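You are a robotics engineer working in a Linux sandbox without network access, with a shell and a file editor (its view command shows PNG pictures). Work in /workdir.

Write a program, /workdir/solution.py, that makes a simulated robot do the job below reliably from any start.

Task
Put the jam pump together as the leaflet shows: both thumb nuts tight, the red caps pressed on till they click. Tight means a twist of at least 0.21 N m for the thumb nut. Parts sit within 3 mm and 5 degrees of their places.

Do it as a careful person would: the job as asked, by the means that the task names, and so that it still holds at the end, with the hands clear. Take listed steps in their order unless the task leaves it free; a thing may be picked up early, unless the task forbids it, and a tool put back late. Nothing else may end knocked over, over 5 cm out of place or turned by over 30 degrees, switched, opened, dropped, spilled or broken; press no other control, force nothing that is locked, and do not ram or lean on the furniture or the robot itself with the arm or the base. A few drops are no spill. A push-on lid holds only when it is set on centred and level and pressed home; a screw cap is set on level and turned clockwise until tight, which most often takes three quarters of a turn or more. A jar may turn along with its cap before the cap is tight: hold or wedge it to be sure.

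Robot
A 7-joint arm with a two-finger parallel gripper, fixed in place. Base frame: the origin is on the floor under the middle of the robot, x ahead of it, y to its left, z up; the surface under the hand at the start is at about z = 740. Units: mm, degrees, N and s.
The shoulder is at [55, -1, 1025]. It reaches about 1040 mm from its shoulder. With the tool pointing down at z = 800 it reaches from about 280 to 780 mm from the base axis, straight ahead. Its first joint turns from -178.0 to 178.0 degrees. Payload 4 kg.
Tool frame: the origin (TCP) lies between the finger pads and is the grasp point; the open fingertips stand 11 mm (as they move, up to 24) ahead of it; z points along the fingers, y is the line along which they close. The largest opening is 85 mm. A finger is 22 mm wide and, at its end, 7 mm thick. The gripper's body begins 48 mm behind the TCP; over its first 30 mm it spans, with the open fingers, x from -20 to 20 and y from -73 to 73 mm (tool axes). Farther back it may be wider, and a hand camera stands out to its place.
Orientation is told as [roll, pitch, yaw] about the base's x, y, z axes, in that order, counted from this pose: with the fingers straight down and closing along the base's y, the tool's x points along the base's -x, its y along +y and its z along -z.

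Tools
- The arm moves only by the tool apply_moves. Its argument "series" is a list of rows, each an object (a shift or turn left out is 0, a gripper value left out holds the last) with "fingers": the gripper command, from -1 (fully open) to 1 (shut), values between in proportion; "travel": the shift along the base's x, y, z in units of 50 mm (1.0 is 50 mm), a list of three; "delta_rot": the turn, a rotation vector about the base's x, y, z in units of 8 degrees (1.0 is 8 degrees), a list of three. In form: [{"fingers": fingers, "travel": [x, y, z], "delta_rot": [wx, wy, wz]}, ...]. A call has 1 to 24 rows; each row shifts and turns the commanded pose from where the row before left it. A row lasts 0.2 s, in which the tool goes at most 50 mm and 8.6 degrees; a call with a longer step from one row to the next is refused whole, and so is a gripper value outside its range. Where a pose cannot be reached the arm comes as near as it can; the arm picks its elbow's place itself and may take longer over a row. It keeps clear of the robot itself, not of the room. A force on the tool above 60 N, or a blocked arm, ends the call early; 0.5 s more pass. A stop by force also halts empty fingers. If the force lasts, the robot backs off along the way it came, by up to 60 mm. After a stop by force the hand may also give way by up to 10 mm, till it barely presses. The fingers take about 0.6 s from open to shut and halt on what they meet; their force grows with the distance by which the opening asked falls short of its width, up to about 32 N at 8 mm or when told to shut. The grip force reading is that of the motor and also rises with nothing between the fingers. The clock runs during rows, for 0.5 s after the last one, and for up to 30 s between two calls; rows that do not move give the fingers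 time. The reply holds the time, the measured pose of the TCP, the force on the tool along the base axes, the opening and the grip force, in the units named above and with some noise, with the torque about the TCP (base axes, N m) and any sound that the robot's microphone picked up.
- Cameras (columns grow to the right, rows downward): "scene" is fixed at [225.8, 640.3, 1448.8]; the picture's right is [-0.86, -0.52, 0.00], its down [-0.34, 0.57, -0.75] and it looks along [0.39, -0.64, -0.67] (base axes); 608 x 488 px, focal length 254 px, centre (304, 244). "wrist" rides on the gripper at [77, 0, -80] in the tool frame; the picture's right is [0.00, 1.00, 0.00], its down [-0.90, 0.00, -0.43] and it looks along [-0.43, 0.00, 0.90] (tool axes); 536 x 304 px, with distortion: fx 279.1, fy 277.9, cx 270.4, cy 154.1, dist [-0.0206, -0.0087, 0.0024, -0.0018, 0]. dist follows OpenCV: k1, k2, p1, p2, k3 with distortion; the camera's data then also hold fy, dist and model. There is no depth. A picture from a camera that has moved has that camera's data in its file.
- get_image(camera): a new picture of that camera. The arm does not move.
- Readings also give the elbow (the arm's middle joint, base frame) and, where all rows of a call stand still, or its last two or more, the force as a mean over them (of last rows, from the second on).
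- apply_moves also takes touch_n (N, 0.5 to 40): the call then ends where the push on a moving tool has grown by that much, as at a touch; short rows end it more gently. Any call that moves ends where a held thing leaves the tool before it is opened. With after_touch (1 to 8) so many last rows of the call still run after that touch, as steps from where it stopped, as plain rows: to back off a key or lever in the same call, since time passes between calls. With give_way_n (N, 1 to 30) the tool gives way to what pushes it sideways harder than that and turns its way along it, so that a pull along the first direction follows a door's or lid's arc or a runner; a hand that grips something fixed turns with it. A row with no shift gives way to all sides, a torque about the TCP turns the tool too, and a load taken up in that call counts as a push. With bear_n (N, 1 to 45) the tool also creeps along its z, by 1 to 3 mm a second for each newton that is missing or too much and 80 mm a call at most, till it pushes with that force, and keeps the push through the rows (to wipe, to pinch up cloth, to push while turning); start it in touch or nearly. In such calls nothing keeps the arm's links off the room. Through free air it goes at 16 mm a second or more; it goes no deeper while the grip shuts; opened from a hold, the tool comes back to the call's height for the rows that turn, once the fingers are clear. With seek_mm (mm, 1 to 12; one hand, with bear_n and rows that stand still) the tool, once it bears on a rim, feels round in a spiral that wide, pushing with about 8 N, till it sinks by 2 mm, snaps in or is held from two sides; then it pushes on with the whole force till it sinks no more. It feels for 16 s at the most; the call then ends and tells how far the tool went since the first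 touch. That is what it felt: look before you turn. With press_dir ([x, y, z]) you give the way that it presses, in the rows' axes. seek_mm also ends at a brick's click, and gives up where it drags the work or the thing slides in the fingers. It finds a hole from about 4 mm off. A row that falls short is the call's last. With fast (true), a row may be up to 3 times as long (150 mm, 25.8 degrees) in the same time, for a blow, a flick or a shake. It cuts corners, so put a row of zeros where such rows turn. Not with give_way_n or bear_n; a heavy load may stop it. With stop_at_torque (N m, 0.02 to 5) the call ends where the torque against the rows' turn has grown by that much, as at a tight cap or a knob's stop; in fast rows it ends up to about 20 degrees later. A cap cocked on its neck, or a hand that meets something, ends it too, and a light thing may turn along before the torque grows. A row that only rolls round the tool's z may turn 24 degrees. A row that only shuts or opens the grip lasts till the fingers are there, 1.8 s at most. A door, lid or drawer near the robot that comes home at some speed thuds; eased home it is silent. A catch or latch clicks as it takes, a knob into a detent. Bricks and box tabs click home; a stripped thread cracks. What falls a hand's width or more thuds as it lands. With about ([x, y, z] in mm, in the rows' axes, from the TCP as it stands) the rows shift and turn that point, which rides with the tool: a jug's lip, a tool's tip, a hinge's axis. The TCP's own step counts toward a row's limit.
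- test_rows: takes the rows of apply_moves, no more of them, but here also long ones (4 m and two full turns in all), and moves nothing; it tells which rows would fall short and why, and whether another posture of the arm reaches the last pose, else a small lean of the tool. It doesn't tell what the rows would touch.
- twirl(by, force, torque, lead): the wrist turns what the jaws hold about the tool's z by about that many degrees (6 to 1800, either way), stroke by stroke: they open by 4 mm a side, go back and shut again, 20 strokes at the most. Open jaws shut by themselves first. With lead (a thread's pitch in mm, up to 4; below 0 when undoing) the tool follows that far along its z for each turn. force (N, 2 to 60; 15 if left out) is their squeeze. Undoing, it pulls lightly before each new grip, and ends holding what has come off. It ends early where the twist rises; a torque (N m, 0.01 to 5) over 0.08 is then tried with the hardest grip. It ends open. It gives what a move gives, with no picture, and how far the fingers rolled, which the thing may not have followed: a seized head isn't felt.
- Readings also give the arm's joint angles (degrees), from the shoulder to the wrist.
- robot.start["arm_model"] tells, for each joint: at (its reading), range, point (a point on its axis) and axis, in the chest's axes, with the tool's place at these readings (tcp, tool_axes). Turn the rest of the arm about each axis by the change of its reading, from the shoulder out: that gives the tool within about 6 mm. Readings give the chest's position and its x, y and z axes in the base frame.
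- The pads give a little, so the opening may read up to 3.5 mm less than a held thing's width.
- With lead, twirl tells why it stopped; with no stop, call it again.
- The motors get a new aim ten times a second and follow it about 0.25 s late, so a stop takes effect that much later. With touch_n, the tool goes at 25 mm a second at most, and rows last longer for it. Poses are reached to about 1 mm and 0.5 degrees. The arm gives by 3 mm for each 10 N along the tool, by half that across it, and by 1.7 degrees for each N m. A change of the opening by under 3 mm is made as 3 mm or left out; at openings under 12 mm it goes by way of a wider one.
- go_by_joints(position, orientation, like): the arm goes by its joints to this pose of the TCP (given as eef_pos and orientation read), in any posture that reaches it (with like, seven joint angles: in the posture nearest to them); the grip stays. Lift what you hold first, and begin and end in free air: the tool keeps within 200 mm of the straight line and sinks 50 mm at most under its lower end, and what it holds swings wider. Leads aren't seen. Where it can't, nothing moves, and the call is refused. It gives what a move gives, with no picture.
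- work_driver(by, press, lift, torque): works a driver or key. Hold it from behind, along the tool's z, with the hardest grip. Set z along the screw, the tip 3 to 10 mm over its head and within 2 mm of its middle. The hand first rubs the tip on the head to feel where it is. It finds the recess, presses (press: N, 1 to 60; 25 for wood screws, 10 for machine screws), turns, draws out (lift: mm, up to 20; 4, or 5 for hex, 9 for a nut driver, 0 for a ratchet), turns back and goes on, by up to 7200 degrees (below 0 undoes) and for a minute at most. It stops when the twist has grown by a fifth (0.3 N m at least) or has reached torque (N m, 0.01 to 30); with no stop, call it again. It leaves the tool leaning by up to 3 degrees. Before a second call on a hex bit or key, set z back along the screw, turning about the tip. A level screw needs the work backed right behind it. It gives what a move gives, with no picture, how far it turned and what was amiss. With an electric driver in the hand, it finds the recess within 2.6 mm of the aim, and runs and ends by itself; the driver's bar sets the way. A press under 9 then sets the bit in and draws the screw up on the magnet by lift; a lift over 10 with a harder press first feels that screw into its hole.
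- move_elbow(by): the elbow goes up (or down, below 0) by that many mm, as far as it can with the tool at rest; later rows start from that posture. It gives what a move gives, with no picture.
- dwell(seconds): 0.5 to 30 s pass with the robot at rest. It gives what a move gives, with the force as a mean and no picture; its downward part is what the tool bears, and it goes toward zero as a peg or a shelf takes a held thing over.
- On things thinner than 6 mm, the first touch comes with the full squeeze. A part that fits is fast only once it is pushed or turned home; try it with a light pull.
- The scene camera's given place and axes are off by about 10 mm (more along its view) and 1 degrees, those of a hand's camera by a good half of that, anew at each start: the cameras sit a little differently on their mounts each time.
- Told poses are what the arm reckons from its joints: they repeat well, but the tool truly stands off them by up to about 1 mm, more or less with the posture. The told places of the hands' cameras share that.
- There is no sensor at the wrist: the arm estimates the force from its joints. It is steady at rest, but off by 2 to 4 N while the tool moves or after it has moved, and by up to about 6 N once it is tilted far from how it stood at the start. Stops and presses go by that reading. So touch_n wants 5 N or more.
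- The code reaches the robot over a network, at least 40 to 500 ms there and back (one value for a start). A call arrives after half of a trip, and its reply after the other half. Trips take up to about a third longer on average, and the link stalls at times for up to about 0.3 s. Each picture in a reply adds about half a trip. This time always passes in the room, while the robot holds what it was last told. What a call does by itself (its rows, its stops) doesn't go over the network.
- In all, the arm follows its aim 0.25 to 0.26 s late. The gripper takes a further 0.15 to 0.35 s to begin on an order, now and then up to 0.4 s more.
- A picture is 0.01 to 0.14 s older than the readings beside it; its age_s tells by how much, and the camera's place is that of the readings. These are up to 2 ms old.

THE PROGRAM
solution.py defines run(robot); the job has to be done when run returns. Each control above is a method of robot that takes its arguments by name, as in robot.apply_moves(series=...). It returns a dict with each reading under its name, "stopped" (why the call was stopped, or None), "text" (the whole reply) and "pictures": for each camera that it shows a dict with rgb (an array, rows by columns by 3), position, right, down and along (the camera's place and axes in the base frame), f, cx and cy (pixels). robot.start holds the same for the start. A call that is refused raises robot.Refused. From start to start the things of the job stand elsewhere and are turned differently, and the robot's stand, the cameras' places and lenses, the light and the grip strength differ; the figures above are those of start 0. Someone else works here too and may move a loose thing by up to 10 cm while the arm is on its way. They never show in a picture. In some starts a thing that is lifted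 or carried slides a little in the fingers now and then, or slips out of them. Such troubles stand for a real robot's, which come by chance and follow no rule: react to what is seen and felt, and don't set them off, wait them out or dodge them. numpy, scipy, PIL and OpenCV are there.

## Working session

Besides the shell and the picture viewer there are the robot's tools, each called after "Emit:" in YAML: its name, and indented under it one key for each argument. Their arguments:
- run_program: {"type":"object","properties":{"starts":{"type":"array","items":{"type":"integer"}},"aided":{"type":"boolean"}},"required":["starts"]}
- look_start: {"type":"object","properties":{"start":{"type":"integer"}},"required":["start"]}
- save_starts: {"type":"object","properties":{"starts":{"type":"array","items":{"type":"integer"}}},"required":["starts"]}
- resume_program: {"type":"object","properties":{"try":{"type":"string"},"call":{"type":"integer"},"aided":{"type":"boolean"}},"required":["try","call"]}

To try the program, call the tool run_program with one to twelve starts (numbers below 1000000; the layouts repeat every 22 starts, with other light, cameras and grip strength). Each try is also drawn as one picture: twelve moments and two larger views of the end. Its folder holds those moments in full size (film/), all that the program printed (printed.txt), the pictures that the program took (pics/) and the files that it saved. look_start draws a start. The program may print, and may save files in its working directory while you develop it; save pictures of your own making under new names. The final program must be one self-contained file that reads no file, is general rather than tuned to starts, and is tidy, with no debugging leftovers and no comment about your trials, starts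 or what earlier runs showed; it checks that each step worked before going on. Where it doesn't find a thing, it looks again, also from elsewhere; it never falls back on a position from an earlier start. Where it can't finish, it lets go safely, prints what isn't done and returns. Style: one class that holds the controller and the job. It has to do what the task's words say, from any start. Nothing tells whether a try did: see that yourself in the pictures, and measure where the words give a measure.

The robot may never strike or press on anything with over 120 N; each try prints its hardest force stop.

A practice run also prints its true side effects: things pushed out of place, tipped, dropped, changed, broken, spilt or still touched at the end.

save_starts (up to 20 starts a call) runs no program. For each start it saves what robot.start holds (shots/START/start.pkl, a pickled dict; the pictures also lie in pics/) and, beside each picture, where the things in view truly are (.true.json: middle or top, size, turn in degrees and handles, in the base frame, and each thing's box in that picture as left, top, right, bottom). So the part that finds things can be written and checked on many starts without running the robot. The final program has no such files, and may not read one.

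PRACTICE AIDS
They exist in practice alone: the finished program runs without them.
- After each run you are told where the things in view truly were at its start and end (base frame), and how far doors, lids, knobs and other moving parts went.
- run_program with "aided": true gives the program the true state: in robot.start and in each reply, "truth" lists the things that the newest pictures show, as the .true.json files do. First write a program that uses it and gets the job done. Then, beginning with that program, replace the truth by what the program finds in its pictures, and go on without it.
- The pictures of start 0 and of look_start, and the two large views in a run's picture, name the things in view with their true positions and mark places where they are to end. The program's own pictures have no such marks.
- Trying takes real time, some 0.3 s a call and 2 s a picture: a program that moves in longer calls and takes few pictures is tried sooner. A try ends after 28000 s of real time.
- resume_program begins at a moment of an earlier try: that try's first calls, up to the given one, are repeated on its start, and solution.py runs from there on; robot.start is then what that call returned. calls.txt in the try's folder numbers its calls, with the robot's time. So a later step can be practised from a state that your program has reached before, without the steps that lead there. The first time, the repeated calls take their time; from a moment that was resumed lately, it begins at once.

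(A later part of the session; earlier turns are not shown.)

```bash
cd /workdir && cat src/40_motion.py
```

```text
class JamPumpJob:
    """The controller and the job. A RuntimeError stands for a step that did not work."""

    def __init__(self, robot):
        self.robot = robot
        self.note(robot.start)
        self.aim = self.tool.copy()
        self.opening = WIDEST
        model = robot.start["arm_model"]
        points = np.array(model["point"]) + robot.start["chest position"]
        self.shoulder = np.r_[points[0, :2], points[1, 2]]
        self.upper_arm, self.forearm = norm(points[3] - points[1]), norm(points[5] - points[3])
        self.hand_length = norm(self.tool[:3, 3] - points[5])
        self.told_mount = inv(self.tool) @ camera_pose(robot.start["pictures"]["wrist"])
        self.mount = self.told_mount.copy()
        self.table = 740.0
        self.balance = None
        self.things = []
        self.held = None
        self.clicked = False
        self.station = self.body = self.rack = None

    # ------------------------------------------------------------ the robot

    def note(self, reply):
        self.reply = reply
        R = Rotation.from_euler("xyz", reply["orientation"], degrees=True).as_matrix() @ FINGERS_DOWN
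        self.tool = pose(reply["eef_pos"], R)
        self.gap = reply["finger_gap"]
        self.force = np.array(reply.get("mean force", reply["force"]), float)

    def command(self, control, **arguments):
        try:
            reply = getattr(self.robot, control)(**arguments)
        except self.robot.Refused as refusal:
            raise RuntimeError(f"{control} was refused: {refusal}") from refusal
        if "eef_pos" in reply:
            self.note(reply)
        self.clicked |= any(sound in str(reply.get("heard")) for sound in ("snap", "click"))
        return reply

    def follow(self, poses, rest=0, **options):
        """Runs through the poses, one a row, then rests for some rows. Tells whether it got to the end."""
        poses = list(poses)
        poses += [poses[-1] if poses else self.aim] * rest
        fingers = float(np.clip(1 - 2 * self.opening / WIDEST, -1, 1))
        for first in range(0, len(poses), 24):
            rows, last = [], self.aim
            for T in poses[first:first + 24]:
                rows.append({"fingers": fingers, "travel": ((T[:3, 3] - last[:3, 3]) / 50).round(6).tolist(),
                             "delta_rot": (rotvec(T[:3, :3] @ last[:3, :3].T) / 8).round(6).tolist()})
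                last = T
            reply = self.command("apply_moves", series=rows, **options)
            ended = bool(reply["stopped"]) or "out of reach" in reply["text"]
            if ended and "on the row's line" in reply["text"]:
                asked, made = twist_between(self.aim, last), self.tool[:3, 3] - self.aim[:3, 3]
                self.aim = nudged(self.aim, asked * (unit(asked[:3]) @ made) / max(norm(asked[:3]), 0.1))
            else:
                self.aim = self.tool.copy() if ended else last
            if self.held and ("left the tool" in reply["text"] or self.gap < width_of(self.held.kind) - 5):
                self.held.T, self.held.lost = self.tool @ self.held.grip, True
                self.held = None
                raise RuntimeError("the part slipped out of the fingers")
            if ended:
                return False
        return True

    def move(self, goal, mm=45.0, rest=0, **options):
        return self.follow(between(self.aim, goal, mm, 8.0), rest, **options)

    def set_opening(self, opening):
        self.opening = opening
        self.follow([], rest=1)

    def settle(self, goal, point=(0, 0, 0), mm=0.5, degrees=2.0):
        """Goes to the goal in free air and corrects the aim until a point that rides with the tool is there."""
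        self.move(goal)
        for _ in range(3):
            miss = to_world(goal, point) - to_world(self.tool, point)
            twist = rotvec(goal[:3, :3] @ self.tool[:3, :3].T)
            if norm(miss) > 5 or norm(miss * (1, 1, 0.6)) < mm and abs(twist[2]) < degrees and norm(twist) < 0.9:
                return
            twist = 0.7 * np.radians(twist * (1 if norm(twist[:2]) > 0.5 else Z))
            self.move(nudged(self.aim, np.r_[0.7 * miss - np.cross(twist, self.tool[:3, :3] @ point), twist]))

    def advance(self, shift, push=8.0, mm=10.0):
        """Goes on by a shift for as long as a light push gets anywhere. Gives the part of the way that is left."""
        way, goal, end = unit(shift), shifted(self.aim, shift), self.tool[:3, 3] + shift
        for _ in range(6):
            before = self.tool[:3, 3]
            if self.move(goal, mm, touch_n=push) or way @ (self.tool[:3, 3] - before) < 1:
                break
        return way @ (end - self.tool[:3, 3])

    def wiggle(self, way, mm):
        """Bears lightly on the held part, the given way, and circles with it, ever wider, for where it gives."""
        beat = np.arange(1, 24)[:, None]
        radius = mm - 1.2 + beat / 20
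        shifts = radius * (np.cos(0.8 * beat) * X + np.sin(0.8 * beat) * Y) + way
        twists = np.sin(1.3 * beat) * Z * (0 if is_round(self.held) else 1.3 * np.minimum(radius, 2.4) / self.held.span)
        self.follow([nudged(self.aim, twist) for twist in np.c_[shifts, twists]] + [shifted(self.aim, way)])

    def ease(self, goal, push=7.0):
        """Slides the held part on to an aim, wiggling it wherever it catches. Gives how much of the way is left."""
        shift = goal[:3, 3] - self.aim[:3, 3]
        way, end, left, catches = unit(shift), self.tool[:3, 3] + shift, norm(shift), 0
        for _ in range(10):
            arrived = self.move(goal, 5, touch_n=push)
            before, left = left, way @ (end - self.tool[:3, 3])
            catches = catches + 1 if before - left < 7 else 1
            if arrived or left < 1.8 or catches > 2:
                break
            self.wiggle(way, 1.2 + 1.2 * catches)
        return left

    def roll(self, degrees, lead=0.0, pace=23.5, **options):
        """Rolls the tool about its z, following a thread of this lead. Gives how many degrees it got."""
        start, steps = self.tool, np.linspace(0, degrees, int(abs(degrees) / pace) + 2)[1:]
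        if self.follow([self.aim @ pose(Z * lead * a / 360, turn(Z, a)) for a in steps], **options):
            return degrees
        return degrees / 2 + wrap(heading(self.tool[:3, 0] @ start[:3, :3]) - degrees / 2)

    def back_off(self, mm=40.0):
        self.move(self.aim @ pose(-Z * mm), mm=20)

    # ------------------------------------------------------------ reach and room

    def posture(self, poses):
        """Joint angles, elbow and wrist for tool poses (n, 4, 4), with the elbow straight up."""
        R = poses[:, :3, :3]
        wrist = poses[:, :3, 3] - R[:, :, 2] * self.hand_length
        arm, a, b = wrist - self.shoulder, self.upper_arm, self.forearm
        q1 = np.arctan2(arm[:, 1], arm[:, 0])
        q4 = np.arccos(np.clip(((arm ** 2).sum(1) - a * a - b * b) / (2 * a * b), -1, 1))
        q2 = np.arctan2(norm(arm[:, :2], axis=1), arm[:, 2]) - np.arctan2(b * np.sin(q4), a + b * np.cos(q4))
        M = Rotation.from_euler("ZY", np.c_[q1, q2 + q4]).inv().as_matrix() @ R * (-1, -1, 1)
        joints = np.c_[q1, q2, 0 * q1, q4, -np.arctan2(M[:, 1, 2], M[:, 0, 2]),
                       np.arccos(np.clip(M[:, 2, 2], -1, 1)), -np.arctan2(M[:, 2, 1], -M[:, 2, 0])]
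        bent_back = np.abs(joints[:, 4]) > 1.8
        joints[bent_back, 4:] = np.radians(wrap(np.degrees(joints[bent_back, 4:]) * (1, -1, 1) + (180, 0, 180)))
        elbow = self.shoulder + a * np.c_[np.sin(q2) * np.cos(q1), np.sin(q2) * np.sin(q1), np.cos(q2)]
        return np.degrees(joints), elbow, wrist

    def reachable(self, poses):
        q = self.posture(np.array(poses))[0]
        in_range = ((q > (-165, -60, -1, 14, -105, -55, -164)) & (q < (165, 120, 1, 142, 105, 113, 164))).all(1)
        roll = q[:, 6] + q[:, 4] * np.cos(np.radians(q[:, 5]))
        return in_range & (np.abs(roll) < 164) & ((q[:, 5] > -12) | (np.abs(q[:, 4]) < 35))

    def clearance(self, centres, radii=0.0, ignore=(), table=True):
        """The room around spheres in the base frame, counted up to 60 mm."""
        room = np.minimum(centres[..., 2] - self.table - radii, 60) if table else np.full(centres.shape[:-1], 60.0)
        radii = np.broadcast_to(radii, room.shape)
        for thing in self.things:
            if thing is self.held or thing.lost or any(thing is other for other in ignore):
                continue
            near = norm(centres - thing.T[:3, 3], axis=-1) - radii < thing.radius + 60
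            near &= centres[..., 2] - radii < top_of(thing) + 60
            if near.any():
                distance = distance_to(thing.shape, to_local(thing.T, centres[near])) - radii[near]
                room[near] = np.minimum(room[near], distance)
        return room

    def hand_room(self, poses, gap, ignore=(), table=True):
        """The least room around hand and forearm at each pose. All but the fingers keep 5 mm more."""
        poses, spheres = np.array(poses), hand_spheres(gap)
        centres = spheres[:, :3] @ poses[:, :3, :3].transpose(0, 2, 1) + poses[:, None, :3, 3]
        _, elbow, wrist = self.posture(poses)
        forearm = wrist[:, None] + np.array([0.2, 0.4, 0.7])[:, None] * (elbow - wrist)[:, None]
        radii = np.r_[spheres[:, 3] + 5 * (spheres[:, 3] > 15), 58, 58, 58]
        return self.clearance(np.concatenate([centres, forearm], 1), radii, ignore, table).min(1)

    def part_room(self, thing, poses, ignore=(), table=True):
        """The least room around a part at each of its poses."""
        poses = np.array(poses)
        points = hull_of(thing.kind) @ poses[:, :3, :3].transpose(0, 2, 1) + poses[:, None, :3, 3]
        return self.clearance(points, 0.0, (thing, *ignore), table).min(1)

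    def swing(self, start, goal):
        """Poses from start to goal round the shoulder, with the wrist rolling the way that its range allows."""
        def split(T):
            arm = T[:3, 3] - self.shoulder
            local = turn(Z, -heading(arm)) @ T[:3, :3]
            lean = turn_between(-Z, local[:, 2])
            joint = self.posture(T[None])[0][0, 6]
            roll = joint + wrap(heading((lean.T @ local)[:, 0]) - joint)
            return np.r_[heading(arm), norm(arm[:2]), T[2, 3], roll, rotvec(lean)]

        def join(s):
            R = Rotation.from_rotvec(s[4:], degrees=True).as_matrix() @ turn(Z, s[3] + 180) @ FINGERS_DOWN
            return pose(np.r_[self.shoulder[:2], s[2]] + turn(Z, s[0]) @ X * s[1], turn(Z, s[0]) @ R)

        a, b = split(start), split(goal)
        rough = [join(a + (b - a) * k) for k in np.linspace(0, 1, 7)]
        pace = max(max(norm(B[:3, 3] - A[:3, 3]) / 47, norm(rotvec(B[:3, :3] @ A[:3, :3].T)) / 8.1)
                   for A, B in zip(rough, rough[1:]))
        n = max(1, int(np.ceil(6 * pace)))
        return [join(a + (b - a) * (i + 1) / n) for i in range(n)]

    def raised(self, T, height):
        """The pose lifted to at least this height, and drawn in as far as the arm's length then asks."""
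        T = shifted(T, Z * max(0.0, height - T[2, 3]))
        arm = T[:3, 3] - T[:3, 2] * self.hand_length - self.shoulder
        span = np.sqrt(max((self.upper_arm + self.forearm - 5) ** 2 - arm[2] ** 2, 0))
        return shifted(T, -unit(arm * (1, 1, 0)) * max(0.0, norm(arm[:2]) - span))

    def travel(self, goal):
        """Goes to the goal through free air: up as far as needed, across and down."""
        def room_at(poses):
            room = self.hand_room(poses, max(self.gap, self.opening))
            if self.held:
                room = np.minimum(room, self.part_room(self.held, np.array(poses) @ self.held.grip))
            return room

        if norm(self.tool[:3, 3] - self.aim[:3, 3]) > 1.5 or norm(rotvec(self.tool[:3, :3] @ self.aim[:3, :3].T)) > 1:
            self.aim = self.tool.copy()
        wanted = min(18.0, room_at([self.aim, goal]).min() - 1)
        best, most = None, -np.inf
        low = min(self.aim[2, 3], goal[2, 3])
        if not self.held and norm(goal[:2, 3] - self.aim[:2, 3]) > 150:
            low = max(low, self.table + 115)
        for height in np.arange(low, max(low, self.table + 400) + 1, 25):
            up, over = self.raised(self.aim, height), self.raised(goal, height)
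            across = self.swing(up, over)
            path = [*between(self.aim, up, 45, 8), up] if up[2, 3] > self.aim[2, 3] else []
            path += across + ([over] if over[2, 3] > goal[2, 3] else []) + between(over, goal, 45, 8)
            fine = [T for A, B in zip([self.aim] + path, path) for T in between(A, B, 16, 4.5)]
            from_ends = [min(norm(T[:2, 3] - E[:2, 3]) for E in (self.aim, goal)) for T in fine]
            spare = (room_at(fine) - np.minimum(wanted + 0.4 * np.array(from_ends), 22)).min()
            if spare > most:
                best, most = path, spare
            if spare >= 0:
                break
        if most < -14:
            raise RuntimeError("there is no free way for the hand")
        path = [T for A, B in zip([self.aim] + best, best) for T in between(A, B, 49.5, 8.5)]
        if not self.follow(path):
            raise RuntimeError(f"the arm stopped on its way: {self.reply['stopped'] or 'out of reach'}")

    def straighten_arm(self):
        """Brings elbow and wrist back to the posture that the planning expects, if they have drifted from it."""
        joints, elbow, _ = self.posture(self.tool[None])
        if norm(elbow[0] - self.reply["elbow"]) > 130 or abs(joints[0, 4] - self.reply["joint angles"][4]) > 90:
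            bearing = heading(self.body.T[:3, 3] - self.shoulder)
            goal = pose(np.r_[self.shoulder[:2], self.table + 340] + turn(Z, bearing) @ X * 470,
                        turn(Z, bearing) @ turn(Y, -15) @ turn(Z, 180) @ FINGERS_DOWN)
            self.move(self.raised(self.aim, self.table + 260))
            self.move(pose((self.aim[:3, 3] + goal[:3, 3]) / 2, self.aim[:3, :3]))
            self.go_by_joints(goal)

    def go_by_joints(self, goal):
        angles = Rotation.from_matrix(goal[:3, :3] @ FINGERS_DOWN).as_euler("xyz", degrees=True)
        self.command("go_by_joints", position=goal[:3, 3].tolist(), orientation=angles.tolist(),
                     like=self.posture(goal[None])[0][0].tolist())
        self.aim = goal if norm(self.tool[:3, 3] - goal[:3, 3]) < 2 else self.tool.copy()

    def effort(self, poses):
        """About how many seconds it takes to get to each pose."""
        now = self.posture(self.aim[None])[0]
        return (np.abs(self.posture(np.array(poses))[0] - now) / (25, 25, 25, 40, 40, 40, 40)).max(1)

    def pointing_down_at(self, point, gap, ignore=()):
        """The upright tool pose that has its fingertips at a point and most room around the hand."""
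        poses = np.array([pose(point + Z * fingertip(gap), turn(Z, a) @ FINGERS_DOWN) for a in range(0, 360, 10)])
        room = self.hand_room(poses @ pose(-Z * 12), max(gap, self.opening), ignore)
        costs = self.effort(poses) + np.abs(self.posture(poses)[0][:, 6]) / 60 - np.minimum(room, 12)
        return poses[np.argmin(costs + 100 * ~self.reachable(poses))]

    def viewpoint(self, target, distance, side=0.0, lean=0.0):
        """A tool pose that shows the target from about this distance, side (a heading) and lean from above."""
        poses, costs = [], []
        wish = turn(Z, side) @ turn(Y, lean) @ Z
        inward = unit((self.shoulder - target) * (1, 1, 0))
        for pull, scale, inset in product((0, 0.2, 0.45, 0.8, -0.4, -0.9), (1, 1.25, 1.6), (10, 21)):
            back = unit(wish + pull * inward + 0.5 * abs(pull) * Z)
            base = turn_between(-Z, -back) @ FINGERS_DOWN @ turn(Y, inset)
            for R in Rotation.from_rotvec(np.outer(np.arange(0, 360, 15), back), degrees=True).as_matrix() @ base:
                poses.append(pose(target + back * distance * scale - R @ self.mount[:3, 3], R))
                costs.append(12 * abs(pull) + 8 * (scale - 1) + 0.3 * (inset < 15) + 4 * (1 + R[2, 2]))
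        poses = np.array(poses)
        costs = costs + 0.6 * self.effort(poses) + np.abs(self.posture(poses)[0][:, 6]) / 200
        usable = self.reachable(poses)
        poses = poses[usable][np.argsort(costs[usable])]
        for first in range(0, len(poses), 24):
            free = self.hand_room(poses[first:first + 24], max(self.gap, self.opening)) > 18
            if free.any():
                return poses[first + free.argmax()]
        raise RuntimeError("a place cannot be looked at")
```

```bash
cd /workdir && cat src/50_survey.py
```

```text
    # ------------------------------------------------------------ looking

    def look(self):
        """Takes a picture with the hand camera."""
        picture = self.command("get_image", camera="wrist")["pictures"]["wrist"]
        self.tool = pose(self.tool[:3, 3], camera_pose(picture)[:3, :3] @ self.told_mount[:3, :3].T)
        view = new_view(picture, self.tool @ self.mount)
        self.balance = table_balance(view.rgb) if self.balance is None else self.balance
        view.rgb *= self.balance
        view.tool, view.fingers = self.tool, [new_thing("fingers", self.tool, finger_shape(self.gap))]
        return view

    def look_at(self, target, distance, side=0.0, lean=0.0):
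        self.travel(self.viewpoint(np.asarray(target, float), distance, side, lean))
        return self.look()

    def find_station(self):
        """Finds the blue seat plate; its frame, with y away from the robot, tells where the kit is."""
        picture = self.robot.start["pictures"]["scene"]
        scene = new_view(picture, camera_pose(picture))
        scene.rgb *= table_balance(scene.rgb)
        blue = sorted(patches(scene, colour_mask(scene, "blue"), self.table + 24, 5), key=lambda p: -p.area)
        arms = [p.middle - self.shoulder for p in blue if 30 < p.width < 110 and p.length < 300]
        hints = [heading(arm) for arm in arms if 350 < norm(arm[:2]) < 850][:1]
        for bearing in hints + [heading(self.tool[:3, 3] - self.shoulder), 0, -45, -90, 45, 90]:
            R = turn(Z, bearing) @ turn(Y, -30) @ turn(Z, 180) @ FINGERS_DOWN
            self.go_by_joints(pose(np.r_[self.shoulder[:2], self.table + 360] + turn(Z, bearing) @ X * 480, R))
            self.set_opening(0)
            self.balance = None
            view = self.look()
            for patch in patches(view, colour_mask(view, "blue"), self.table + 24):
                if 200 < patch.length < 260 and 42 < patch.width < 75:
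                    R = turn(Z, patch.heading)
                    R = R if R[:, 1] @ (patch.middle - self.shoulder) > 0 else turn(Z, 180) @ R
                    self.station = pose(np.r_[patch.middle[:2], self.table], R)
                    return view
        raise RuntimeError("the pump kit was not found")

    def calibrate(self, things, views, reaches=(5, 5, 4, 3, 3, 2, 1.5), height_spread=2.0, pads=True):
        """Fits the camera's mount, the table's height and the places of things on it to the pictures.
        Once the mount is roughly known, the shut pads in the pictures pin it down near the TCP.
        """
        spread = np.r_[6, 6, 6, np.radians((0.7, 0.7, 0.7)), height_spread, np.tile((20, 20, 0.2), len(things))]
        for reach in reaches:
            stiffness, pull = np.diag(spread ** -2.0), np.zeros(len(spread))
            for view in views:
                for i, thing in enumerate(things + [new_thing("shut pads", view.tool)] * pads):
                    points, offsets, weights, gains = match_edges(view, thing, self.things, reach)
                    J, own = np.zeros((len(points), len(spread))), gains @ view.T[:3, :3]
                    J[:, :6] = np.c_[-own, -np.cross(to_local(view.T, points), own)]
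                    if i < len(things):
                        spins = np.cross(points - thing.T[:3, 3], gains)[:, 2]
                        J[:, 6], J[:, 7 + 3 * i:10 + 3 * i] = gains[:, 2], np.c_[gains[:, :2], spins]
                    stiffness, pull = stiffness + J.T @ (J * weights[:, None]), pull + J.T @ (weights * offsets)
            step = np.linalg.solve(stiffness, pull)
            self.mount, self.table = self.mount @ nudged(np.eye(4), step[:6]), self.table + step[6]
            for thing, (x, y, spin) in zip(things, step[7:].reshape(-1, 3)):
                thing.T = nudged(thing.T, np.array([x, y, step[6], 0, 0, spin]))
            for view in views:
                view.T = view.tool @ self.mount

    def find_fixture(self, kind, views, near, reach, R=np.eye(3)):
        """Finds a thing that stands on the table about in line with the kit, within reach of a place in it."""
        evidences = [evidence(view, kind, self.things, self.table) for view in views]
        shifts, found = grid(reach, 5), []
        for spin in np.arange(-21, 22, 3):
            thing = new_thing(kind, self.station @ pose((*near, 0), turn(Z, spin) @ R))
            quality = support(thing, evidences, shifts, sharp=False)
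            thing.T, thing.quality = shifted(thing.T, shifts[quality.argmax()]), quality.max()
            found.append(thing)
        thing = max(found, key=lambda t: t.quality)
        fit(thing, views, self.things, ON_LEVEL)
        self.things.append(thing)
        return thing

    def read_kit(self, views):
        seat = new_thing("seat plate", self.station @ pose(Z * 14))
        self.things = [seat]
        self.calibrate([seat], views, (26, 18, 12, 8, 6, 4, 3, 2), pads=False)
        self.station = pose(np.r_[seat.T[:2, 3], self.table], seat.T[:3, :3])
        self.body = self.find_fixture("body", views[::2], (0, -100), 90)
        self.station = self.body.T @ pose(Y * 100)
        self.rack = self.find_fixture("rack", views[::2], (-250, -60), 130)
        self.calibrate([seat, self.rack, self.body], views)
        self.station = self.body.T @ pose(Y * 100)
        self.find_fixture("mat", views[:4], (250, -60), 130)
        self.find_fixture("rest", views[::2], (0, 45), 90)
        leaflet = self.find_fixture("leaflet", views, (0, 155), 110, turn(X, 64))
        self.things[-1] = new_thing("leaflet stand", leaflet.T)
        self.things += [new_thing("next station", self.station), new_thing("wall", self.station)]

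    def overview(self):
        """Pictures of the whole station from above."""
        self.opening, views = 0, []
        for across, away, tilt in OVERVIEWS:
            R = self.station[:3, :3] @ turn(Z, 90) @ turn(Y, -tilt) @ turn(Z, 180) @ FINGERS_DOWN
            self.travel(self.raised(pose(to_world(self.station, (across, away, 400)) - R @ self.mount[:3, 3], R), 0))
            views.append(self.look())
        return views

    def feel(self, point, leeway=7.0):
        """Touches a surface with the shut fingers. Gives how far it lies above a point."""
        self.opening = 0
        self.travel(self.pointing_down_at(point + Z * leeway, 0))
        left = self.advance(-Z * (leeway + 7), push=5, mm=2)
        height = self.tool[2, 3] - fingertip(0) - point[2]
        self.back_off(20)
        if left < 1.5:
            raise RuntimeError("nothing is felt where it should be")
        return height

    def feel_height(self, views):
        """Touches the top of the pump body and calibrates the camera again with the height that was felt."""
        error = self.feel(to_world(self.body.T, (25, 0, 46)))
        if abs(error) < 4:
            self.table += error
            for thing in self.things:
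                thing.T = shifted(thing.T, Z * error)
            self.calibrate([*self.of_kind("seat plate"), self.rack, self.body], views, (2, 1.5, 1.5), 1e-3)
            self.station = self.body.T @ pose(Y * 100)

    def survey(self):
        """Finds the kit, calibrates the camera on it and finds the loose parts."""
        views = [self.find_station()]
        self.things = [new_thing("leaflet", self.station @ pose(Y * 150, turn(X, 50))),
                       new_thing("kit", self.station, [box(1000, 600, 0, 140)]), new_thing("wall", self.station)]
        views += self.overview()
        for across, side, lean in ((-80, 180, 25), (0, 90, 15), (30, 0, 25)):
            target = to_world(self.station, (across, -30, 30))
            views.append(self.look_at(target, 295, heading(self.station[:3, 0]) + side, lean))
        self.read_kit(views)
        self.feel_height(views)
        self.find_parts(views)

    def relief(self, known):
        """A function that gives the height of the known things, or of the table, under shifted points."""
        top = SimpleNamespace(T=self.station @ pose(Z * 1e5, FINGERS_DOWN), f=np.full(2, 5e4),
                              c=np.array([320, 260]), size=np.array([640, 520]))
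        rays, depth, _ = render(top, known, self.table)
        heights = top.T[2, 3] + rays[..., 2] * depth

        def under(points, shifts):
            cells = [np.round(project(top, at)).astype(int) @ (1, top.size[0]) for at in (points, points[0] + shifts)]
            return heights.take(cells[0] - cells[0][0] + cells[1][:, None], mode="clip")
        return under

    def search(self, kind, views, wanted, known, near=None, reach=None, area=KIT_AREA):
        """Looks in the pictures for parts of a kind, all over an area or near a place. Gives the best ones first."""
        evidences = [evidence(view, kind, known, self.table) for view in views]
        under, span = self.relief(known), new_thing(kind, None).span
        if near is None:
            cues = np.vstack([e.cues for e in evidences])
            local = to_local(self.station, cues)
            cues = cues[((local > (*area[0], -200)) & (local < (*area[1], 200))).all(1)]
            places = crowds(cues, 0.45 * span + 6, 6 + 2 * wanted if kind in COLOURS else int(4000 / span))
        else:
            places = [near]
        reach, found = reach or 0.35 * span + 14, []
        for stage, turns in enumerate(attitudes(kind)):
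            pool = [g for place in places for g in guesses(kind, turns, place, reach, evidences, under)]
            floors = (self.table, self.table + BOARD) if stage < 2 else ()
            for _ in range(wanted + 2 if near is None else 1):
                if pool:
                    first = max(pool, key=lambda g: g.quality)
                    group = sorted((g for g in pool if overlap(g, first)), key=lambda g: -g.quality)
                    pool = [g for g in pool if not overlap(g, first)]
                    fits = [f for g in group[:4 if near is None else 8] for f in refined(g, evidences, known, floors)]
                    for guess in rocked(max(fits, key=lambda f: f.quality)) if stage and span > 60 else ():
                        fits += refined(guess, evidences, known, ())
                    found += fits
            found.sort(key=lambda part: -part.quality)
            found = [part for i, part in enumerate(found) if not any(overlap(part, other) for other in found[:i])]
            clear = [part for part in found if part.quality > CLEARLY[kind] + 0.1]
            if near is None and len(clear) >= wanted:
                break
            if near is None and stage == 1:
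                places = [p for p in places if all(norm((p - middle_of(part))[:2]) > 0.7 * span for part in clear)][:6]
        return found

    def of_kind(self, kind):
        return [thing for thing in self.things if thing.kind == kind]

    def all_but(self, part):
        return [thing for thing in self.things if thing is not part]

    def find_parts(self, views):
        self.things += [new_thing("piston", self.rack.T @ pose((x, CUP_ROW, BOARD))) for x in CUPS]
        on_rest = to_world(self.of_kind("rest")[0].T, (0, 44, 19))
        self.things += self.search("clamp plate", views, 1, self.things, on_rest, 20)[:1]
        for kind, count in (("yoke bar", 1), ("check valve", 3), ("rod cap", 3), ("thumb nut", 2), ("cylinder", 3)):
            for part in self.search(kind, views, count, self.things)[:count + 3]:
                if len(self.of_kind(kind)) < count and part.quality > 0:
                    self.things.append(part)
                    if part.quality < CLEARLY[kind] + 0.12 and not self.inspect(part):
                        self.things.pop()

    def look_closely(self, part, count=2):
        """Pictures of a part from sides that are far apart and from which little hides it.
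        A part with a bore that lies on its side is looked at from its ends.
        """
        place = middle_of(part)
        points = to_world(part.T, hull_of(part.kind))
        sides = heading(self.shoulder - place) + np.arange(0, 360, 30)
        lying = part.kind in BORES and abs(part.T[2, 2]) < 0.6
        lean = 42 if lying else 28
        ways = np.array([turn(Z, side) @ turn(Y, lean) @ Z for side in sides])
        merit = np.array([unhidden(place + 200 * way, points, self.all_but(part)).mean() for way in ways])
        merit += 1.5 * lying * np.abs(ways @ part.T[:3, 2]) - np.abs(np.abs(wrap(sides - sides[0])) - 60) / 600
        views = []
        for _ in range(count):
            apart = np.abs(wrap(sides - heading((self.tool @ self.mount)[:3, 3] - place)))
            best = np.argmax(merit + np.minimum(apart, 110) / 150 if len(views) == count - 1 else merit - apart / 1500)
            views.append(self.look_at(place, 150 + 0.55 * part.span, sides[best], lean))
        return views

    def on_pump(self, part):
        return (np.abs(to_local(self.body.T, middle_of(part))[:2]) < (114, 20)).all() and abs(part.T[2, 2]) > 0.9

    def refits(self, part, views):
        """Fits of a part from where it is thought to be; one that is on the pump may hang there otherwise."""
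        others = self.all_but(part)
        evidences = [evidence(view, part.kind, others, self.table) for view in views]
        found = list(refined(part, evidences, others, (bottom_of(part),) if part.level else ()))
        for guess in sorted(hanging(part, evidences), key=lambda g: -g.quality)[:3] if self.on_pump(part) else ():
            found += refined(guess, evidences, others, ())
        return found

    def inspect(self, part):
        """Looks at a part from close by and fits it anew. Tells whether it is there."""
        views = self.look_closely(part)
        found = self.search(part.kind, views, 1, self.all_but(part), middle_of(part), 22) + self.refits(part, views)
        clear = [candidate for candidate in found if candidate.quality > CLEARLY[part.kind]]
        if clear:
            best = max(clear, key=lambda seen: seen.quality - 0.007 * norm(middle_of(seen) - middle_of(part)))
            part.T, part.level, part.quality = best.T, best.level, best.quality
        return bool(clear)

    def follow_rack(self):
        """Finds the rack anew and takes the pistons in it along. Tells whether it was found."""
        place, things = middle_of(self.rack), self.things
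        views = [self.look_at(place, 340, heading(self.shoulder - place) + side, 20) for side in (-70, 70)]
        riders = [self.rack] + [piston for piston in self.of_kind("piston") if not piston.fitted]
        self.things = [thing for thing in things if all(thing is not rider for rider in riders)]
        seen = self.find_fixture("rack", views, to_local(self.station, place)[:2], 110)
        self.things, change = things, seen.T @ inv(self.rack.T)
        for rider in riders if seen.quality > 0.7 else ():
            rider.T = change @ rider.T
        return seen.quality > 0.7

    def wider_looks(self, place):
        """Sets of pictures that show ever more: round a place, the whole station, and all of it from lower down."""
        self.opening = 0
        inward = heading(self.shoulder - place)
        yield [self.look_at(np.r_[place[:2], self.table + 20], 330, inward + side, 20) for side in (-90, 0, 90)]
        yield self.overview()
        spots = [(u * way, v, 20) for v, way in ((-270, 1), (-90, -1), (90, 1)) for u in range(-400, 401, 160)]
        yield [self.look_at(to_world(self.station, spot), 270, inward + 120 * i, 12) for i, spot in enumerate(spots)]

    def locate(self, kind):
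        """A loose part of this kind, just seen from close by. Where one has gone, it is searched for."""
        loose = [part for part in self.of_kind(kind) if not part.fitted]
        place = middle_of(self.body)
        if loose:
            setbacks = np.array([0 if part.lost else max(part.tries - 1, 0) for part in loose])
            part = loose[np.argmin([norm(middle_of(part) - self.tool[:3, 3]) for part in loose] + 300 * setbacks)]
            if not part.lost and (self.inspect(part) or kind == "piston" and self.follow_rack() and self.inspect(part)):
                return part
            self.things, place = self.all_but(part), middle_of(part)
        for views in self.wider_looks(place):
            for part in self.search(kind, views, 1, self.things, area=TABLE_AREA)[:3]:
                self.things.append(part)
                if part.quality > 0 and self.inspect(part):
                    return part
                self.things.pop()
        raise LookupError(f"no {kind} can be found")
```

```bash
cd /workdir && cat src/20_hand.py src/30_image.py
```

```text
# ---------------------------------------------------------------- the hand

def fingertip(gap):
    """How far the fingertips stand ahead of the TCP at this opening; they swing on a link."""
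    return np.sqrt(57.5 ** 2 - (37 - (WIDEST - gap) / 2) ** 2) - 33.2


def hand_spheres(gap):
    """Spheres (x, y, z, radius) that fill fingers, gripper, camera and wrist, in the tool frame."""
    tip, pad = fingertip(gap), gap / 2
    finger = [(x, pad + 3.5, tip - 3.5 - z, 3.5) for x in (-7.5, -2.5, 2.5, 7.5) for z in range(0, 31, 6)]
    finger += [(x, pad + 8.5, tip - z, 5) for x in (-3, 3) for z in (11, 19, 27, 35)]
    finger += [(x, pad + y, tip - z, 9) for x in (-9, 0, 9) for y, z in ((8, 46), (20, 49))]
    for x, k in product((-9, 9), (0, 0.33, 0.67, 1)):
        finger.append((x, (1 - k) * (pad + 21) + k * 58, (1 - k) * (tip - 54) - k * (66 + gap / 4), 10))
        finger.append((x, (1 - k) * (pad + 6) + k * 13, (1 - k) * (tip - 50) - k * 80, 9))
    body = [(0, -15, -68, 20), (0, 15, -68, 20), (0, 0, -112, 40), (0, 0, -140, 42), (84, 0, -93, 21),
            (55, 0, -110, 11), (-44, 0, -97, 21), (-44, 0, -115, 21), (0, 0, -185, 72)]
    body += [(0, 0, z, 50) for z in (-230, -270, -310)]
    return np.array(finger + [(x, -y, z, r) for x, y, z, r in finger] + body, float)


def finger_shape(gap):
    """What the fingers hide from the hand camera, with a little to spare, in the tool frame."""
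    tip, pad = fingertip(gap), gap / 2
    return [prism for s in (1, -1) for prism in (
        box(24, 9.5, tip - 38, tip + 1.5, y=s * (pad + 3.5)), box(19, 9, tip - 38, tip - 2, y=s * (pad + 12)),
        box(40, 18, tip - 75, tip - 38, y=s * (pad + 7)), box(30, 20, tip - 75, tip - 41, y=s * (pad + 23)),
        box(30, 40, -90, tip - 52, y=s * (pad + 30)))]


@cache
def hull_of(kind):
    """Points on the surface of a kind of thing."""
    points = []
    for p in SHAPES[kind]:
        if p.hy is None:
            around = p.hx * RING[:, :2]
        else:
            around = product(np.linspace(-p.hx, p.hx, int(p.hx / 4.5) + 2), (-p.hy, 0, p.hy))
        levels = np.linspace(p.z0, p.z1, int((p.z1 - p.z0) / 14) + 2)
        points += [(p.x + x, p.y + y, z) for (x, y), z in product(around, levels)]
    return np.array(points)


def gripped(kind):
    """The prism by which a kind of part is held."""
    return SHAPES[kind][int(kind in ("check valve", "piston", "thumb nut"))]


def width_of(kind):
    return 2 * (gripped(kind).hy or gripped(kind).hx)


def spins_of(kind):
    """Turns about its own z that leave a part as it is."""
    return np.array([pose(R=turn(Z, a)) for a in range(0, 360, 180 if gripped(kind).hy else 15)])


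def symmetries_of(kind):
    spins, flip = spins_of(kind), pose(Z * gripped(kind).z1, turn(X, 180))
    return np.vstack([spins, flip @ spins]) if len(SHAPES[kind]) == 1 else spins


@cache
def grips_of(kind):
    """Ways to have a part between the pads: the tool's pose in the part's frame as it is held and as it is
    taken, the width that the fingers then span, and how poor a hold it is. A plate or bar that is hard to
    reach may be taken with a leaning hand, or askew, in which case it lines up with the pads as they shut.
    """
    p, width = gripped(kind), width_of(kind)
    tip, spheres, middle = fingertip(width), hand_spheres(width), Z * (p.z0 + p.z1) / 2
    face = np.array(list(product(np.arange(-p.hx, p.hx) if p.hy else [0], [0], np.linspace(p.z0, p.z1, 30))))
    askew = [(0, 0)]
    if p.hy:
        contacts = product([middle + X * x for x in (0, -20, 20, -45, 45)], [0], (-2, 0, 1.5, 3, 5, 8))
        askew += [(0, roll) for roll in (-9, -6, -3, 3, 6, 9)]
        askew += [(sign * skew, 0) for sign in (1, -1) for skew in (10, 20, 30, 40, 50) if skew * p.hx < 3300]
    elif p.z1 - p.z0 > 30:
        contacts = product([Z * z for z in np.arange(p.z1 - 6, p.z0, -11)], (0, -5, 5), (5, 12))
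    else:
        contacts = product([middle], (0, -3, 3, -6, 6, -9, 9), (-1, 1, 3, 5, 8))
    ways = []
    for (spot, across, depth), pitch in product(contacts, range(-170, 181, 10)):
        R = FINGERS_DOWN @ turn(Y, pitch)
        T = pose(spot - R @ (across, 0, tip - depth), R)
        on_pad = to_local(T, face)
        hold = np.minimum(11 - np.abs(on_pad[:, 0]), tip - on_pad[:, 2]).max()
        if hold > 3.5 and (distance_to(SHAPES[kind], to_world(T, spheres[:, :3])) - spheres[:, 3]).min() > -0.3:
            cost = 0.12 * (11 - hold) ** 2 + 0.1 * (12 - depth) + np.abs(spot - middle) @ (0.15, 0, 0.06)
            for skew, roll in askew[:1 if spot[0] else None]:
                held = pose(spot, turn(X, roll)) @ pose(-spot) @ T
                taken = pose(spot, turn(Z, skew)) @ pose(-spot) @ held
                span = (width + 24 * np.sin(np.radians(abs(skew)))) / np.cos(np.radians(skew)) + abs(roll) / 6
                ways.append((held, taken, span, cost + 0.4 * abs(roll) + 0.2 * abs(skew) + 4 * bool(skew)))
    return [np.array(column) for column in zip(*ways)]


# ---------------------------------------------------------------- things and pictures

def new_thing(kind, T, shape=None):
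    """A solid at the pose T. While it is held, grip is its pose in the tool frame."""
    shape = shape or SHAPES[kind]
    height = max(p.z1 for p in shape)
    return SimpleNamespace(kind=kind, T=T, shape=shape, height=height, radius=bounding_radius(shape),
                           span=np.hypot(height, 2 * max(p.hx for p in shape)), quality=0.0, level=True,
                           fitted=False, lost=False, tries=0, grip=None)


def is_loose(thing):
    return thing.kind in CLEARLY and not thing.fitted and not thing.lost


def expect_at(part, slot):
    """Takes a part to have come down in its place; a nut stays on top of its thread."""
    part.T = shifted(slot, Z * THREAD * (part.kind == "thumb nut"))
    part.level, part.lost, part.tries = True, False, 0
    return part


def middle_of(thing):
    return to_world(thing.T, Z * thing.height / 2)


def bottom_of(part):
    return to_world(part.T, hull_of(part.kind))[:, 2].min()


def top_of(thing):
    return thing.T[2, 3] + max(thing.T[2, 2], 0) * thing.height + norm(thing.T[2, :2]) * thing.radius


def camera_pose(picture):
    axes = np.column_stack([picture["right"], picture["down"], picture["along"]])
    return pose(picture["position"], Rotation.from_matrix(axes).as_matrix())


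def new_view(picture, T):
    """A picture freed of its distortion, with the camera's pose T."""
    f, c = np.array([picture["f"], picture.get("fy", picture["f"])]), np.array([picture["cx"], picture["cy"]])
    rgb = np.asarray(picture["rgb"], np.float32)
    if "dist" in picture:
        K = np.array([[f[0], 0, c[0]], [0, f[1], c[1]], [0, 0, 1]])
        maps = cv2.initUndistortRectifyMap(K, np.array(picture["dist"]), None, K, rgb.shape[1::-1], cv2.CV_32FC1)
        rgb = np.clip(cv2.remap(rgb, *maps, cv2.INTER_CUBIC, borderMode=cv2.BORDER_REPLICATE), 0, 255)
    return SimpleNamespace(rgb=rgb, T=T, f=f, c=c, size=np.array(rgb.shape[1::-1]), tool=None, fingers=[], cache={})


def project(view, points):
    q = to_local(view.T, points)
    return q[..., :2] / np.maximum(q[..., 2:], 1.0) * view.f + view.c


def rays_of(view, pixels):
    flat = (np.asarray(pixels, float) - view.c) / view.f
    return unit(np.concatenate([flat, np.ones(flat.shape[:-1] + (1,))], -1) @ view.T[:3, :3].T)


def on_level(view, pixels, z):
    """Where the rays through pixels meet the level z."""
    rays, eye = rays_of(view, pixels), view.T[:3, 3]
    return eye + rays * (z - eye[2]) / np.minimum(rays[..., 2:], -0.05)


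def colour_mask(view, colour):
    """Where a picture that is balanced on the table has this colour."""
    if colour not in view.cache:
        rgb = cv2.GaussianBlur(view.rgb, (0, 0), 0.7) + 4
        chroma = -np.diff(np.log(rgb), axis=2)
        if colour == "black":
            mask = (rgb.mean(2) < 0.5 * np.percentile(rgb, 65)) & (norm(chroma, axis=2) < 0.27)
        else:
            hue, spread = HUES[colour]
            mask = (np.abs(wrap(heading(chroma) - hue)) < spread) & (norm(chroma, axis=2) > 0.24)
        view.cache[colour] = mask.astype(np.uint8)
    return view.cache[colour]


def table_balance(rgb):
    """Gains that turn the table, which fills most of the picture, into a middle grey."""
    pixels = np.asarray(rgb, np.float32).reshape(-1, 3)
    low, high = np.percentile(pixels.sum(1), (45, 90))
    return 150 / np.maximum(np.median(pixels[(pixels.sum(1) >= low) & (pixels.sum(1) <= high)], 0), 1)


def patches(view, mask, z, least=12):
    """For each patch of a mask, seen as lying on the level z: its middle, length, width, heading and area."""
    found = []
    for contour in cv2.findContours(mask, cv2.RETR_EXTERNAL, cv2.CHAIN_APPROX_NONE)[0]:
        if cv2.contourArea(contour) >= least:
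            flat = on_level(view, contour[:, 0], z)[:, :2].astype(np.float32)
            middle, (a, b), way = cv2.minAreaRect(flat)
            found.append(SimpleNamespace(middle=np.r_[middle, z], length=max(a, b), width=min(a, b),
                                         heading=way + 90 * (b > a), area=cv2.contourArea(flat)))
    return found


def grown(image, pixels):
    return cv2.dilate(image, cv2.getStructuringElement(cv2.MORPH_ELLIPSE, (2 * pixels + 1,) * 2))


def thin_edges(view):
    """The picture's edges, one pixel wide, as cosine and sine of twice the angle of their normals."""
    if "edges" not in view.cache:
        tone = np.log(cv2.GaussianBlur(view.rgb, (0, 0), 0.8) + 25)
        gx, gy = cv2.Scharr(tone, -1, 1, 0) / 32, cv2.Scharr(tone, -1, 0, 1) / 32
        doubled = np.dstack([(gx * gx - gy * gy).sum(2), 2 * (gx * gy).sum(2)])
        strength, way = np.sqrt(norm(doubled, axis=2)), np.radians(heading(doubled)) / 2
        rows, columns = np.indices(strength.shape, np.float32)
        beside = [cv2.remap(strength, columns + s * np.cos(way), rows + s * np.sin(way), cv2.INTER_LINEAR)
                  for s in (-1, 1, -3, 3)]
        relief = strength - np.minimum(beside[2], beside[3]) - np.median(strength)
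        weight = np.clip((relief - 0.006) / 0.025, 0, 1) * (strength >= np.maximum(beside[0], beside[1]))
        view.cache["edges"] = (unit(doubled) * weight[..., None]).astype(np.float32)
    return view.cache["edges"]


def spread_edges(edges, blur):
    field = cv2.GaussianBlur(edges, (0, 0), blur) * np.float32(2.7 * blur)
    return field / np.maximum(norm(field, axis=2, keepdims=True), 1)


def render(view, things, table):
    """For each pixel: its ray, how far it gets, and the index of the thing that it meets (-1: the table)."""
    eye, rays = view.T[:3, 3], rays_of(view, np.dstack(np.meshgrid(*map(np.arange, view.size))))
    depth = (table - eye[2]) / np.minimum(rays[..., 2], -0.05)
    owner = np.full(depth.shape, -1)
    for index, thing in enumerate(things):
        for p in thing.shape:
            corners = product((p.x - p.hx, p.x + p.hx), (p.y - (p.hy or p.hx), p.y + (p.hy or p.hx)), (p.z0, p.z1))
            pixels = project(view, to_world(thing.T, list(corners)))
            (left, top), (right, bottom) = np.clip([pixels.min(0), pixels.max(0) + 2], 0, view.size).astype(int)
            window = np.s_[top:bottom, left:right]
            hit = cast([p], to_local(thing.T, eye), rays[window].reshape(-1, 3) @ thing.T[:3, :3])
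            hit = hit.reshape(depth[window].shape)
            owner[window][hit < depth[window]] = index
            depth[window] = np.minimum(depth[window], hit)
    return rays, depth, owner


def own_edges(view, thing, step):
    """The edges that a thing does not hide itself: points, pixels, outward normals, kinds and weights."""
    eye = to_local(thing.T, view.T[:3, 3])
    edges = outline(thing.shape, eye, step)
    sight = edges[:, :3] - eye
    edges = edges[cast(thing.shape, eye, unit(sight)) > norm(sight, axis=1) - 0.8]
    points = to_world(thing.T, edges[:, :3])
    pixels = project(view, points)
    along, outward = (project(view, points + 0.1 * edges[:, k:k + 3] @ thing.T[:3, :3].T) - pixels for k in (3, 6))
    normals = unit(along)[:, ::-1] * (1, -1)
    normals[(normals * outward).sum(1) < 0] *= -1
    kinds, lengths = edges[:, 9].astype(int), norm(along, axis=1) * to_local(view.T, points)[:, 2] / (0.1 * view.f[0])
    return points, pixels, normals, kinds, EDGE_WEIGHTS[kinds] * np.clip(1.1 * lengths, 0, 1.2)


def unhidden(eye, points, things):
    """Which points none of the things hides from the eye."""
    rays, distance, seen = unit(points - eye), norm(points - eye, axis=1), np.ones(len(points), bool)
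    for thing in things:
        near = seen & (norm(np.cross(thing.T[:3, 3] - eye, rays), axis=1) < thing.radius)
        if near.any():
            seen[near] = cast(thing.shape, to_local(thing.T, eye), rays[near] @ thing.T[:3, :3]) > distance[near] - 3
    return seen


def in_sight(view, points, others):
    """Which points lie in the picture and are not hidden by other things."""
    pixels = project(view, points)
    return ((pixels > 4) & (pixels < view.size - 5)).all(1) & unhidden(view.T[:3, 3], points, others)


def match_edges(view, thing, others, reach):
    """Looks, up to reach pixels to both sides of each visible edge of a thing, for the edge in the picture.

    Gives the points, their offsets and weights, and by how many pixels a shift of a point moves its edge.
    """
    step = 3 * norm(view.T[:3, 3] - middle_of(thing)) / view.f[0]
    edges = own_edges(view, thing, step)
    hiding = [] if thing.kind == "shut pads" else [other for other in (*view.fingers, *others) if other is not thing]
    seen = in_sight(view, edges[0], hiding)
    points, pixels, normals, kinds, weights = (column[seen] for column in edges)
    if not seen.any():
        return points, np.zeros(0), np.zeros(0), points
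    across = np.arange(-reach - 1.5, reach + 1.6, 0.5)
    lines = (pixels[:, None] + across[:, None] * normals[:, None]).astype(np.float32)
    along = (normals[:, None, ::-1] * (1, -1)).astype(np.float32)
    profile = sum(cv2.remap(view.rgb, lines + s * along, None, cv2.INTER_CUBIC, borderMode=cv2.BORDER_REPLICATE)
                  for s in (-1, 0, 1)) / 3
    rise, across = profile[:, 4:] - profile[:, :-4], across[3:-3]
    slope = norm(rise, axis=2)
    if thing.kind == "cylinder":
        slope[(rise.sum(2) > 0) & np.isin(kinds, (RIM, MOUTH))[:, None]] = 0  # its end is a bright ring
    if thing.kind == "seat plate" and reach > 5:
        slope[rise[..., 0] - rise[..., 2] < 15] = 0  # the blue ends there
    peaks = slope[:, 1:-1] * (slope[:, 1:-1] >= slope[:, 2:]) * (slope[:, 1:-1] > slope[:, :-2])
    best = (np.sqrt(peaks) * np.exp(-0.5 * (across / reach) ** 2)).argmax(1)
    before, peak, after = (slope[np.arange(len(best)), best + k] for k in range(3))
    weights *= np.clip((peak - 8) / 30, 0, 1) * (peaks.max(1) > 0)
    offsets = (across[best] + 0.25 * (before - after) / np.minimum(before - 2 * peak + after, -1e-3)) * (weights > 0)
    q, scaled = to_local(view.T, points), normals * view.f
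    gains = np.c_[scaled, -(scaled * q[:, :2]).sum(1) / q[:, 2]] / q[:, 2:] @ view.T[:3, :3].T
    return points, offsets, weights / (1 + (offsets / (0.35 * reach)) ** 2), gains


def freedom(shifts=(), turns=()):
    """Ways in which a fit may move a thing: vectors as long as the likely shift (mm) or turn (degrees)."""
    return np.array([np.r_[s, 0, 0, 0] for s in shifts] + [np.r_[0, 0, 0, np.radians(t)] for t in turns]).T


ON_LEVEL = freedom((20 * X, 20 * Y), (10 * Z,))
FREE = freedom(20 * np.eye(3), 20 * np.eye(3))


def fit(thing, views, others, ways, reaches=(4, 2.5, 1.5, 1.5), pivot=None):
    """Moves a thing, in the given ways about a pivot, until its edges lie on those in the pictures."""
    frame = pose(middle_of(thing) if pivot is None else pivot)
    start, amounts = inv(frame) @ thing.T, np.zeros(ways.shape[1])
    for reach in reaches:
        centre = frame[:3, 3] + (ways @ amounts)[:3]
        stiffness, pull = np.eye(len(amounts)), -amounts
        for view in views:
            points, offsets, weights, gains = match_edges(view, thing, others, reach)
            J = np.c_[gains, np.cross(points - centre, gains)] @ ways
            stiffness, pull = stiffness + J.T @ (J * weights[:, None]), pull + J.T @ (weights * offsets)
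        amounts = amounts + np.linalg.solve(stiffness, pull)
        thing.T = nudged(frame, ways @ amounts) @ start


def evidence(view, kind, known, table):
    """What a picture says about where a thing of this kind may be, once the known things are taken out."""
    rays, depth, owner = render(view, [*known, *view.fingers], table)
    eye = view.T[:3, 3]
    explained = np.isin(owner, [len(known)] + [i for i, t in enumerate(known) if t.kind in (kind, *OFF_LIMITS)])
    explained = explained.astype(np.uint8)
    coloured = colour_mask(view, COLOURS[kind]) * (1 - grown(explained, 2)) if kind in COLOURS else None
    for thing in known if coloured is None else ():
        points, pixels, *_ = own_edges(view, thing, 1.5 * norm(eye - middle_of(thing)) / view.f[0])
        columns, rows = np.clip(np.round(pixels), 0, view.size - 1).astype(int).T
        seen = grown(depth, 1)[rows, columns] > norm(points - eye, axis=1) - 4
        explained[rows[seen], columns[seen]] = 1
    likely = np.ones_like(explained) if coloured is None else grown(coloured, 3)
    edges = thin_edges(view) * (likely * (1 - 0.8 * grown(explained, 1)))[..., None].astype(np.float32)
    cue = norm(edges, axis=2) > 0.7 if coloured is None else grown(1 - coloured, 2) == 0
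    depth[[0, -1]], depth[:, [0, -1]] = 0, 0
    cue &= depth > 0
    return SimpleNamespace(view=view, depth=depth, doubt=0.6 - 0.35 * likely, cues=eye + rays[cue] * depth[cue, None],
                           rough=spread_edges(edges, 2.0), sharp=spread_edges(edges, 0.9))


def pixels_of(e, points, shifts):
    """For shifted points: their rows and columns in the picture of some evidence, and whether they show there."""
    view = e.view
    q = to_local(view.T, points).astype(np.float32) + (shifts @ view.T[:3, :3]).astype(np.float32)[:, None]
    at = tuple(np.clip(q[..., k] / np.maximum(q[..., 2], 1) * view.f[k] + view.c[k] + 0.5, 0, view.size[k] - 1)
               .astype(int) for k in (1, 0))
    return at, e.depth[at] > np.sqrt(np.einsum("ijk,ijk->ij", q, q)) - 5


def dark_mouth(thing, e, shifts):
    """For each shift of a thing: how clearly its bore, if the camera looks into it, is darker than its end."""
    radius, ends = BORES.get(thing.kind, (0, ()))
    for z in ends:
        facing = unit(to_local(thing.T, e.view.T[:3, 3]) - Z * z)[2] * (1 if z else -1)
        if facing > 0.15:
            (bore, _), (end, seen) = (pixels_of(e, to_world(thing.T, RING * r + Z * z), shifts)
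                                      for r in (0.85 * radius - 1.5, radius + 2))
            contrast = np.log((e.view.rgb[end].sum(2) + 30) / (e.view.rgb[bore].sum(2) + 30))
            return ((np.clip(contrast / 0.4, -1, 1) - 0.5) * seen).mean(1) * min(2.5 * facing, 1)
    return 0


def support(thing, evidences, shifts=np.zeros((1, 3)), sharp=True):
    """For each shift of a thing: how well the pictures bear out its edges; clutter gives about 0."""
    step = max(thing.radius / (25 if sharp else 12), 2 if sharp else 3)
    score, shown = np.zeros((2, len(shifts)))
    for e in evidences:
        points, _, normals, _, weights = own_edges(e.view, thing, step)
        at, seen = pixels_of(e, points, shifts)
        doubled = np.c_[normals[:, 0] ** 2 - normals[:, 1] ** 2, 2 * normals[:, 0] * normals[:, 1]]
        agreement = np.einsum("ijk,jk->ij", (e.sharp if sharp else e.rough)[at], doubled)
        score += ((agreement - e.doubt[at]) * seen) @ weights * step / (3.5 * thing.span)
        score += 0.22 * dark_mouth(thing, e, shifts)
        shown += seen.mean(1)
    return (score - 0.08) / (shown + 0.4)


def is_round(thing):
    return thing.shape[0].hy is None


def attitudes(kind):
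    """The ways in which a part can stand, lie and lean, as three lists."""
    def around(tilts, step, span=360, axis=Y):
        return [turn(Z, way) @ turn(axis, tilt) for tilt in tilts for way in np.arange(0, span, step)]

    if SHAPES[kind][0].hy is not None:
        step = 360 / SHAPES[kind][0].hx
        return around([0], step, 180), around([90], step, 180, X), around((5, 11, 20), step)
    if kind == "cylinder":
        return around([0], 360), around([90], 10, 180), around((14, 30, 45, 60, 75), 15)
    if kind == "piston":
        return around([0], 360), around([96], 8), around((8, 18, 30, 45, 60, 80, 110), 10)
    return around([0], 360), around([180], 360) + around([90], 20), around((22, 45, 68, 112, 135, 158), 30)


def crowds(points, radius, most):
    """The middles of the groups of points that cover most ground."""
    points = points[np.unique(np.round(points[:, :2] / 3), axis=0, return_index=True)[1]]
    middles = []
    while len(points) and len(middles) < most:
        counts = KDTree(points[:, :2]).query_ball_point(points[::3, :2], 0.8 * radius, return_length=True)
        if counts.max() < 5:
            break
        near = norm(points[:, :2] - points[3 * counts.argmax(), :2], axis=1) < radius
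        middles.append(points[near].mean(0))
        points = points[~near]
    return middles


def overlap(part, other):
    """Whether two fits of the same kind are so close that they must be one part."""
    return distance_to(part.shape, to_local(part.T, np.r_[middle_of(other)[:2], middle_of(part)[2]])) < 6


def nearest(evidences, place, reach=20):
    """The few pictures that show a place best."""
    points = place + grid(reach, 0.7 * reach)
    showing = [e for e in evidences if in_sight(e.view, points, e.view.fingers).mean() > 0.4]
    return sorted(showing, key=lambda e: norm(e.view.T[:3, 3] - place))[:4]


def guesses(kind, turns, place, reach, evidences, under):
    """For each turn: where, within reach of a place, a part that rests on the relief is borne out best."""
    evidences = nearest(evidences, place, reach)
    shifts = grid(reach, norm(evidences[0].view.T[:3, 3] - place) / 90) if evidences else None
    for R in turns if evidences else ():
        part = new_thing(kind, pose(R=R))
        part.T[:3, 3] = place - middle_of(part)
        hull = to_world(part.T, hull_of(kind))
        hull = hull[hull[:, 2] < place[2] + part.height / 4]
        hull -= 2.5 * unit((hull - place) * (1, 1, 0))
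        resting = shifts + (under(hull, shifts) - hull[:, 2]).max(1, keepdims=True) * Z
        quality = support(part, evidences, resting, sharp=False)
        part.T, part.quality = shifted(part.T, resting[quality.argmax()]), quality.max()
        yield part


def refined(guess, evidences, known, floors):
    """A guess fitted freely, and fitted as resting level on each floor, which gets the benefit of the doubt."""
    evidences = nearest(evidences, middle_of(guess))
    bottom = bottom_of(guess)
    lifts = {0} | {round(floor - bottom, 1) for floor in floors if abs(floor - bottom) < 10} if floors else set()
    for lift in (None, *lifts):
        part = new_thing(guess.kind, shifted(guess.T, Z * (lift or 0)))
        part.level = lift is not None
        fit(part, [e.view for e in evidences], known, ON_LEVEL if part.level else FREE)
        part.quality = support(part, evidences)[0] + 0.06 * part.level
        yield part


def rocked(part):
    """Copies of a part, each tipped a little about its middle to another side."""
    pivot = pose(Z * part.height / 2)
    return [new_thing(part.kind, part.T @ pivot @ pose(R=turn(axis, 5)) @ inv(pivot)) for axis in RING[::2]]


def hanging(part, evidences):
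    """Guesses for a part that has caught at another height than was thought; a plate may also hang askew."""
    tilts, spins, sideways = ([0], [0], [0]) if is_round(part) else (range(-n, n + 1, 3) for n in (12, 6, 9))
    rises = np.arange(-0.1 * part.span, 0.4 * part.span, 2)
    shifts = np.array(list(product(rises, sideways))) @ (Z, part.T[:3, 1])
    for tilt, spin in product(tilts, spins):
        guess = new_thing(part.kind, part.T @ pose(R=turn(Z, spin) @ turn(Y, tilt)))
        quality = support(guess, evidences, shifts, sharp=False)
        guess.T, guess.quality = shifted(guess.T, shifts[quality.argmax()]), quality.max()
        yield guess
```

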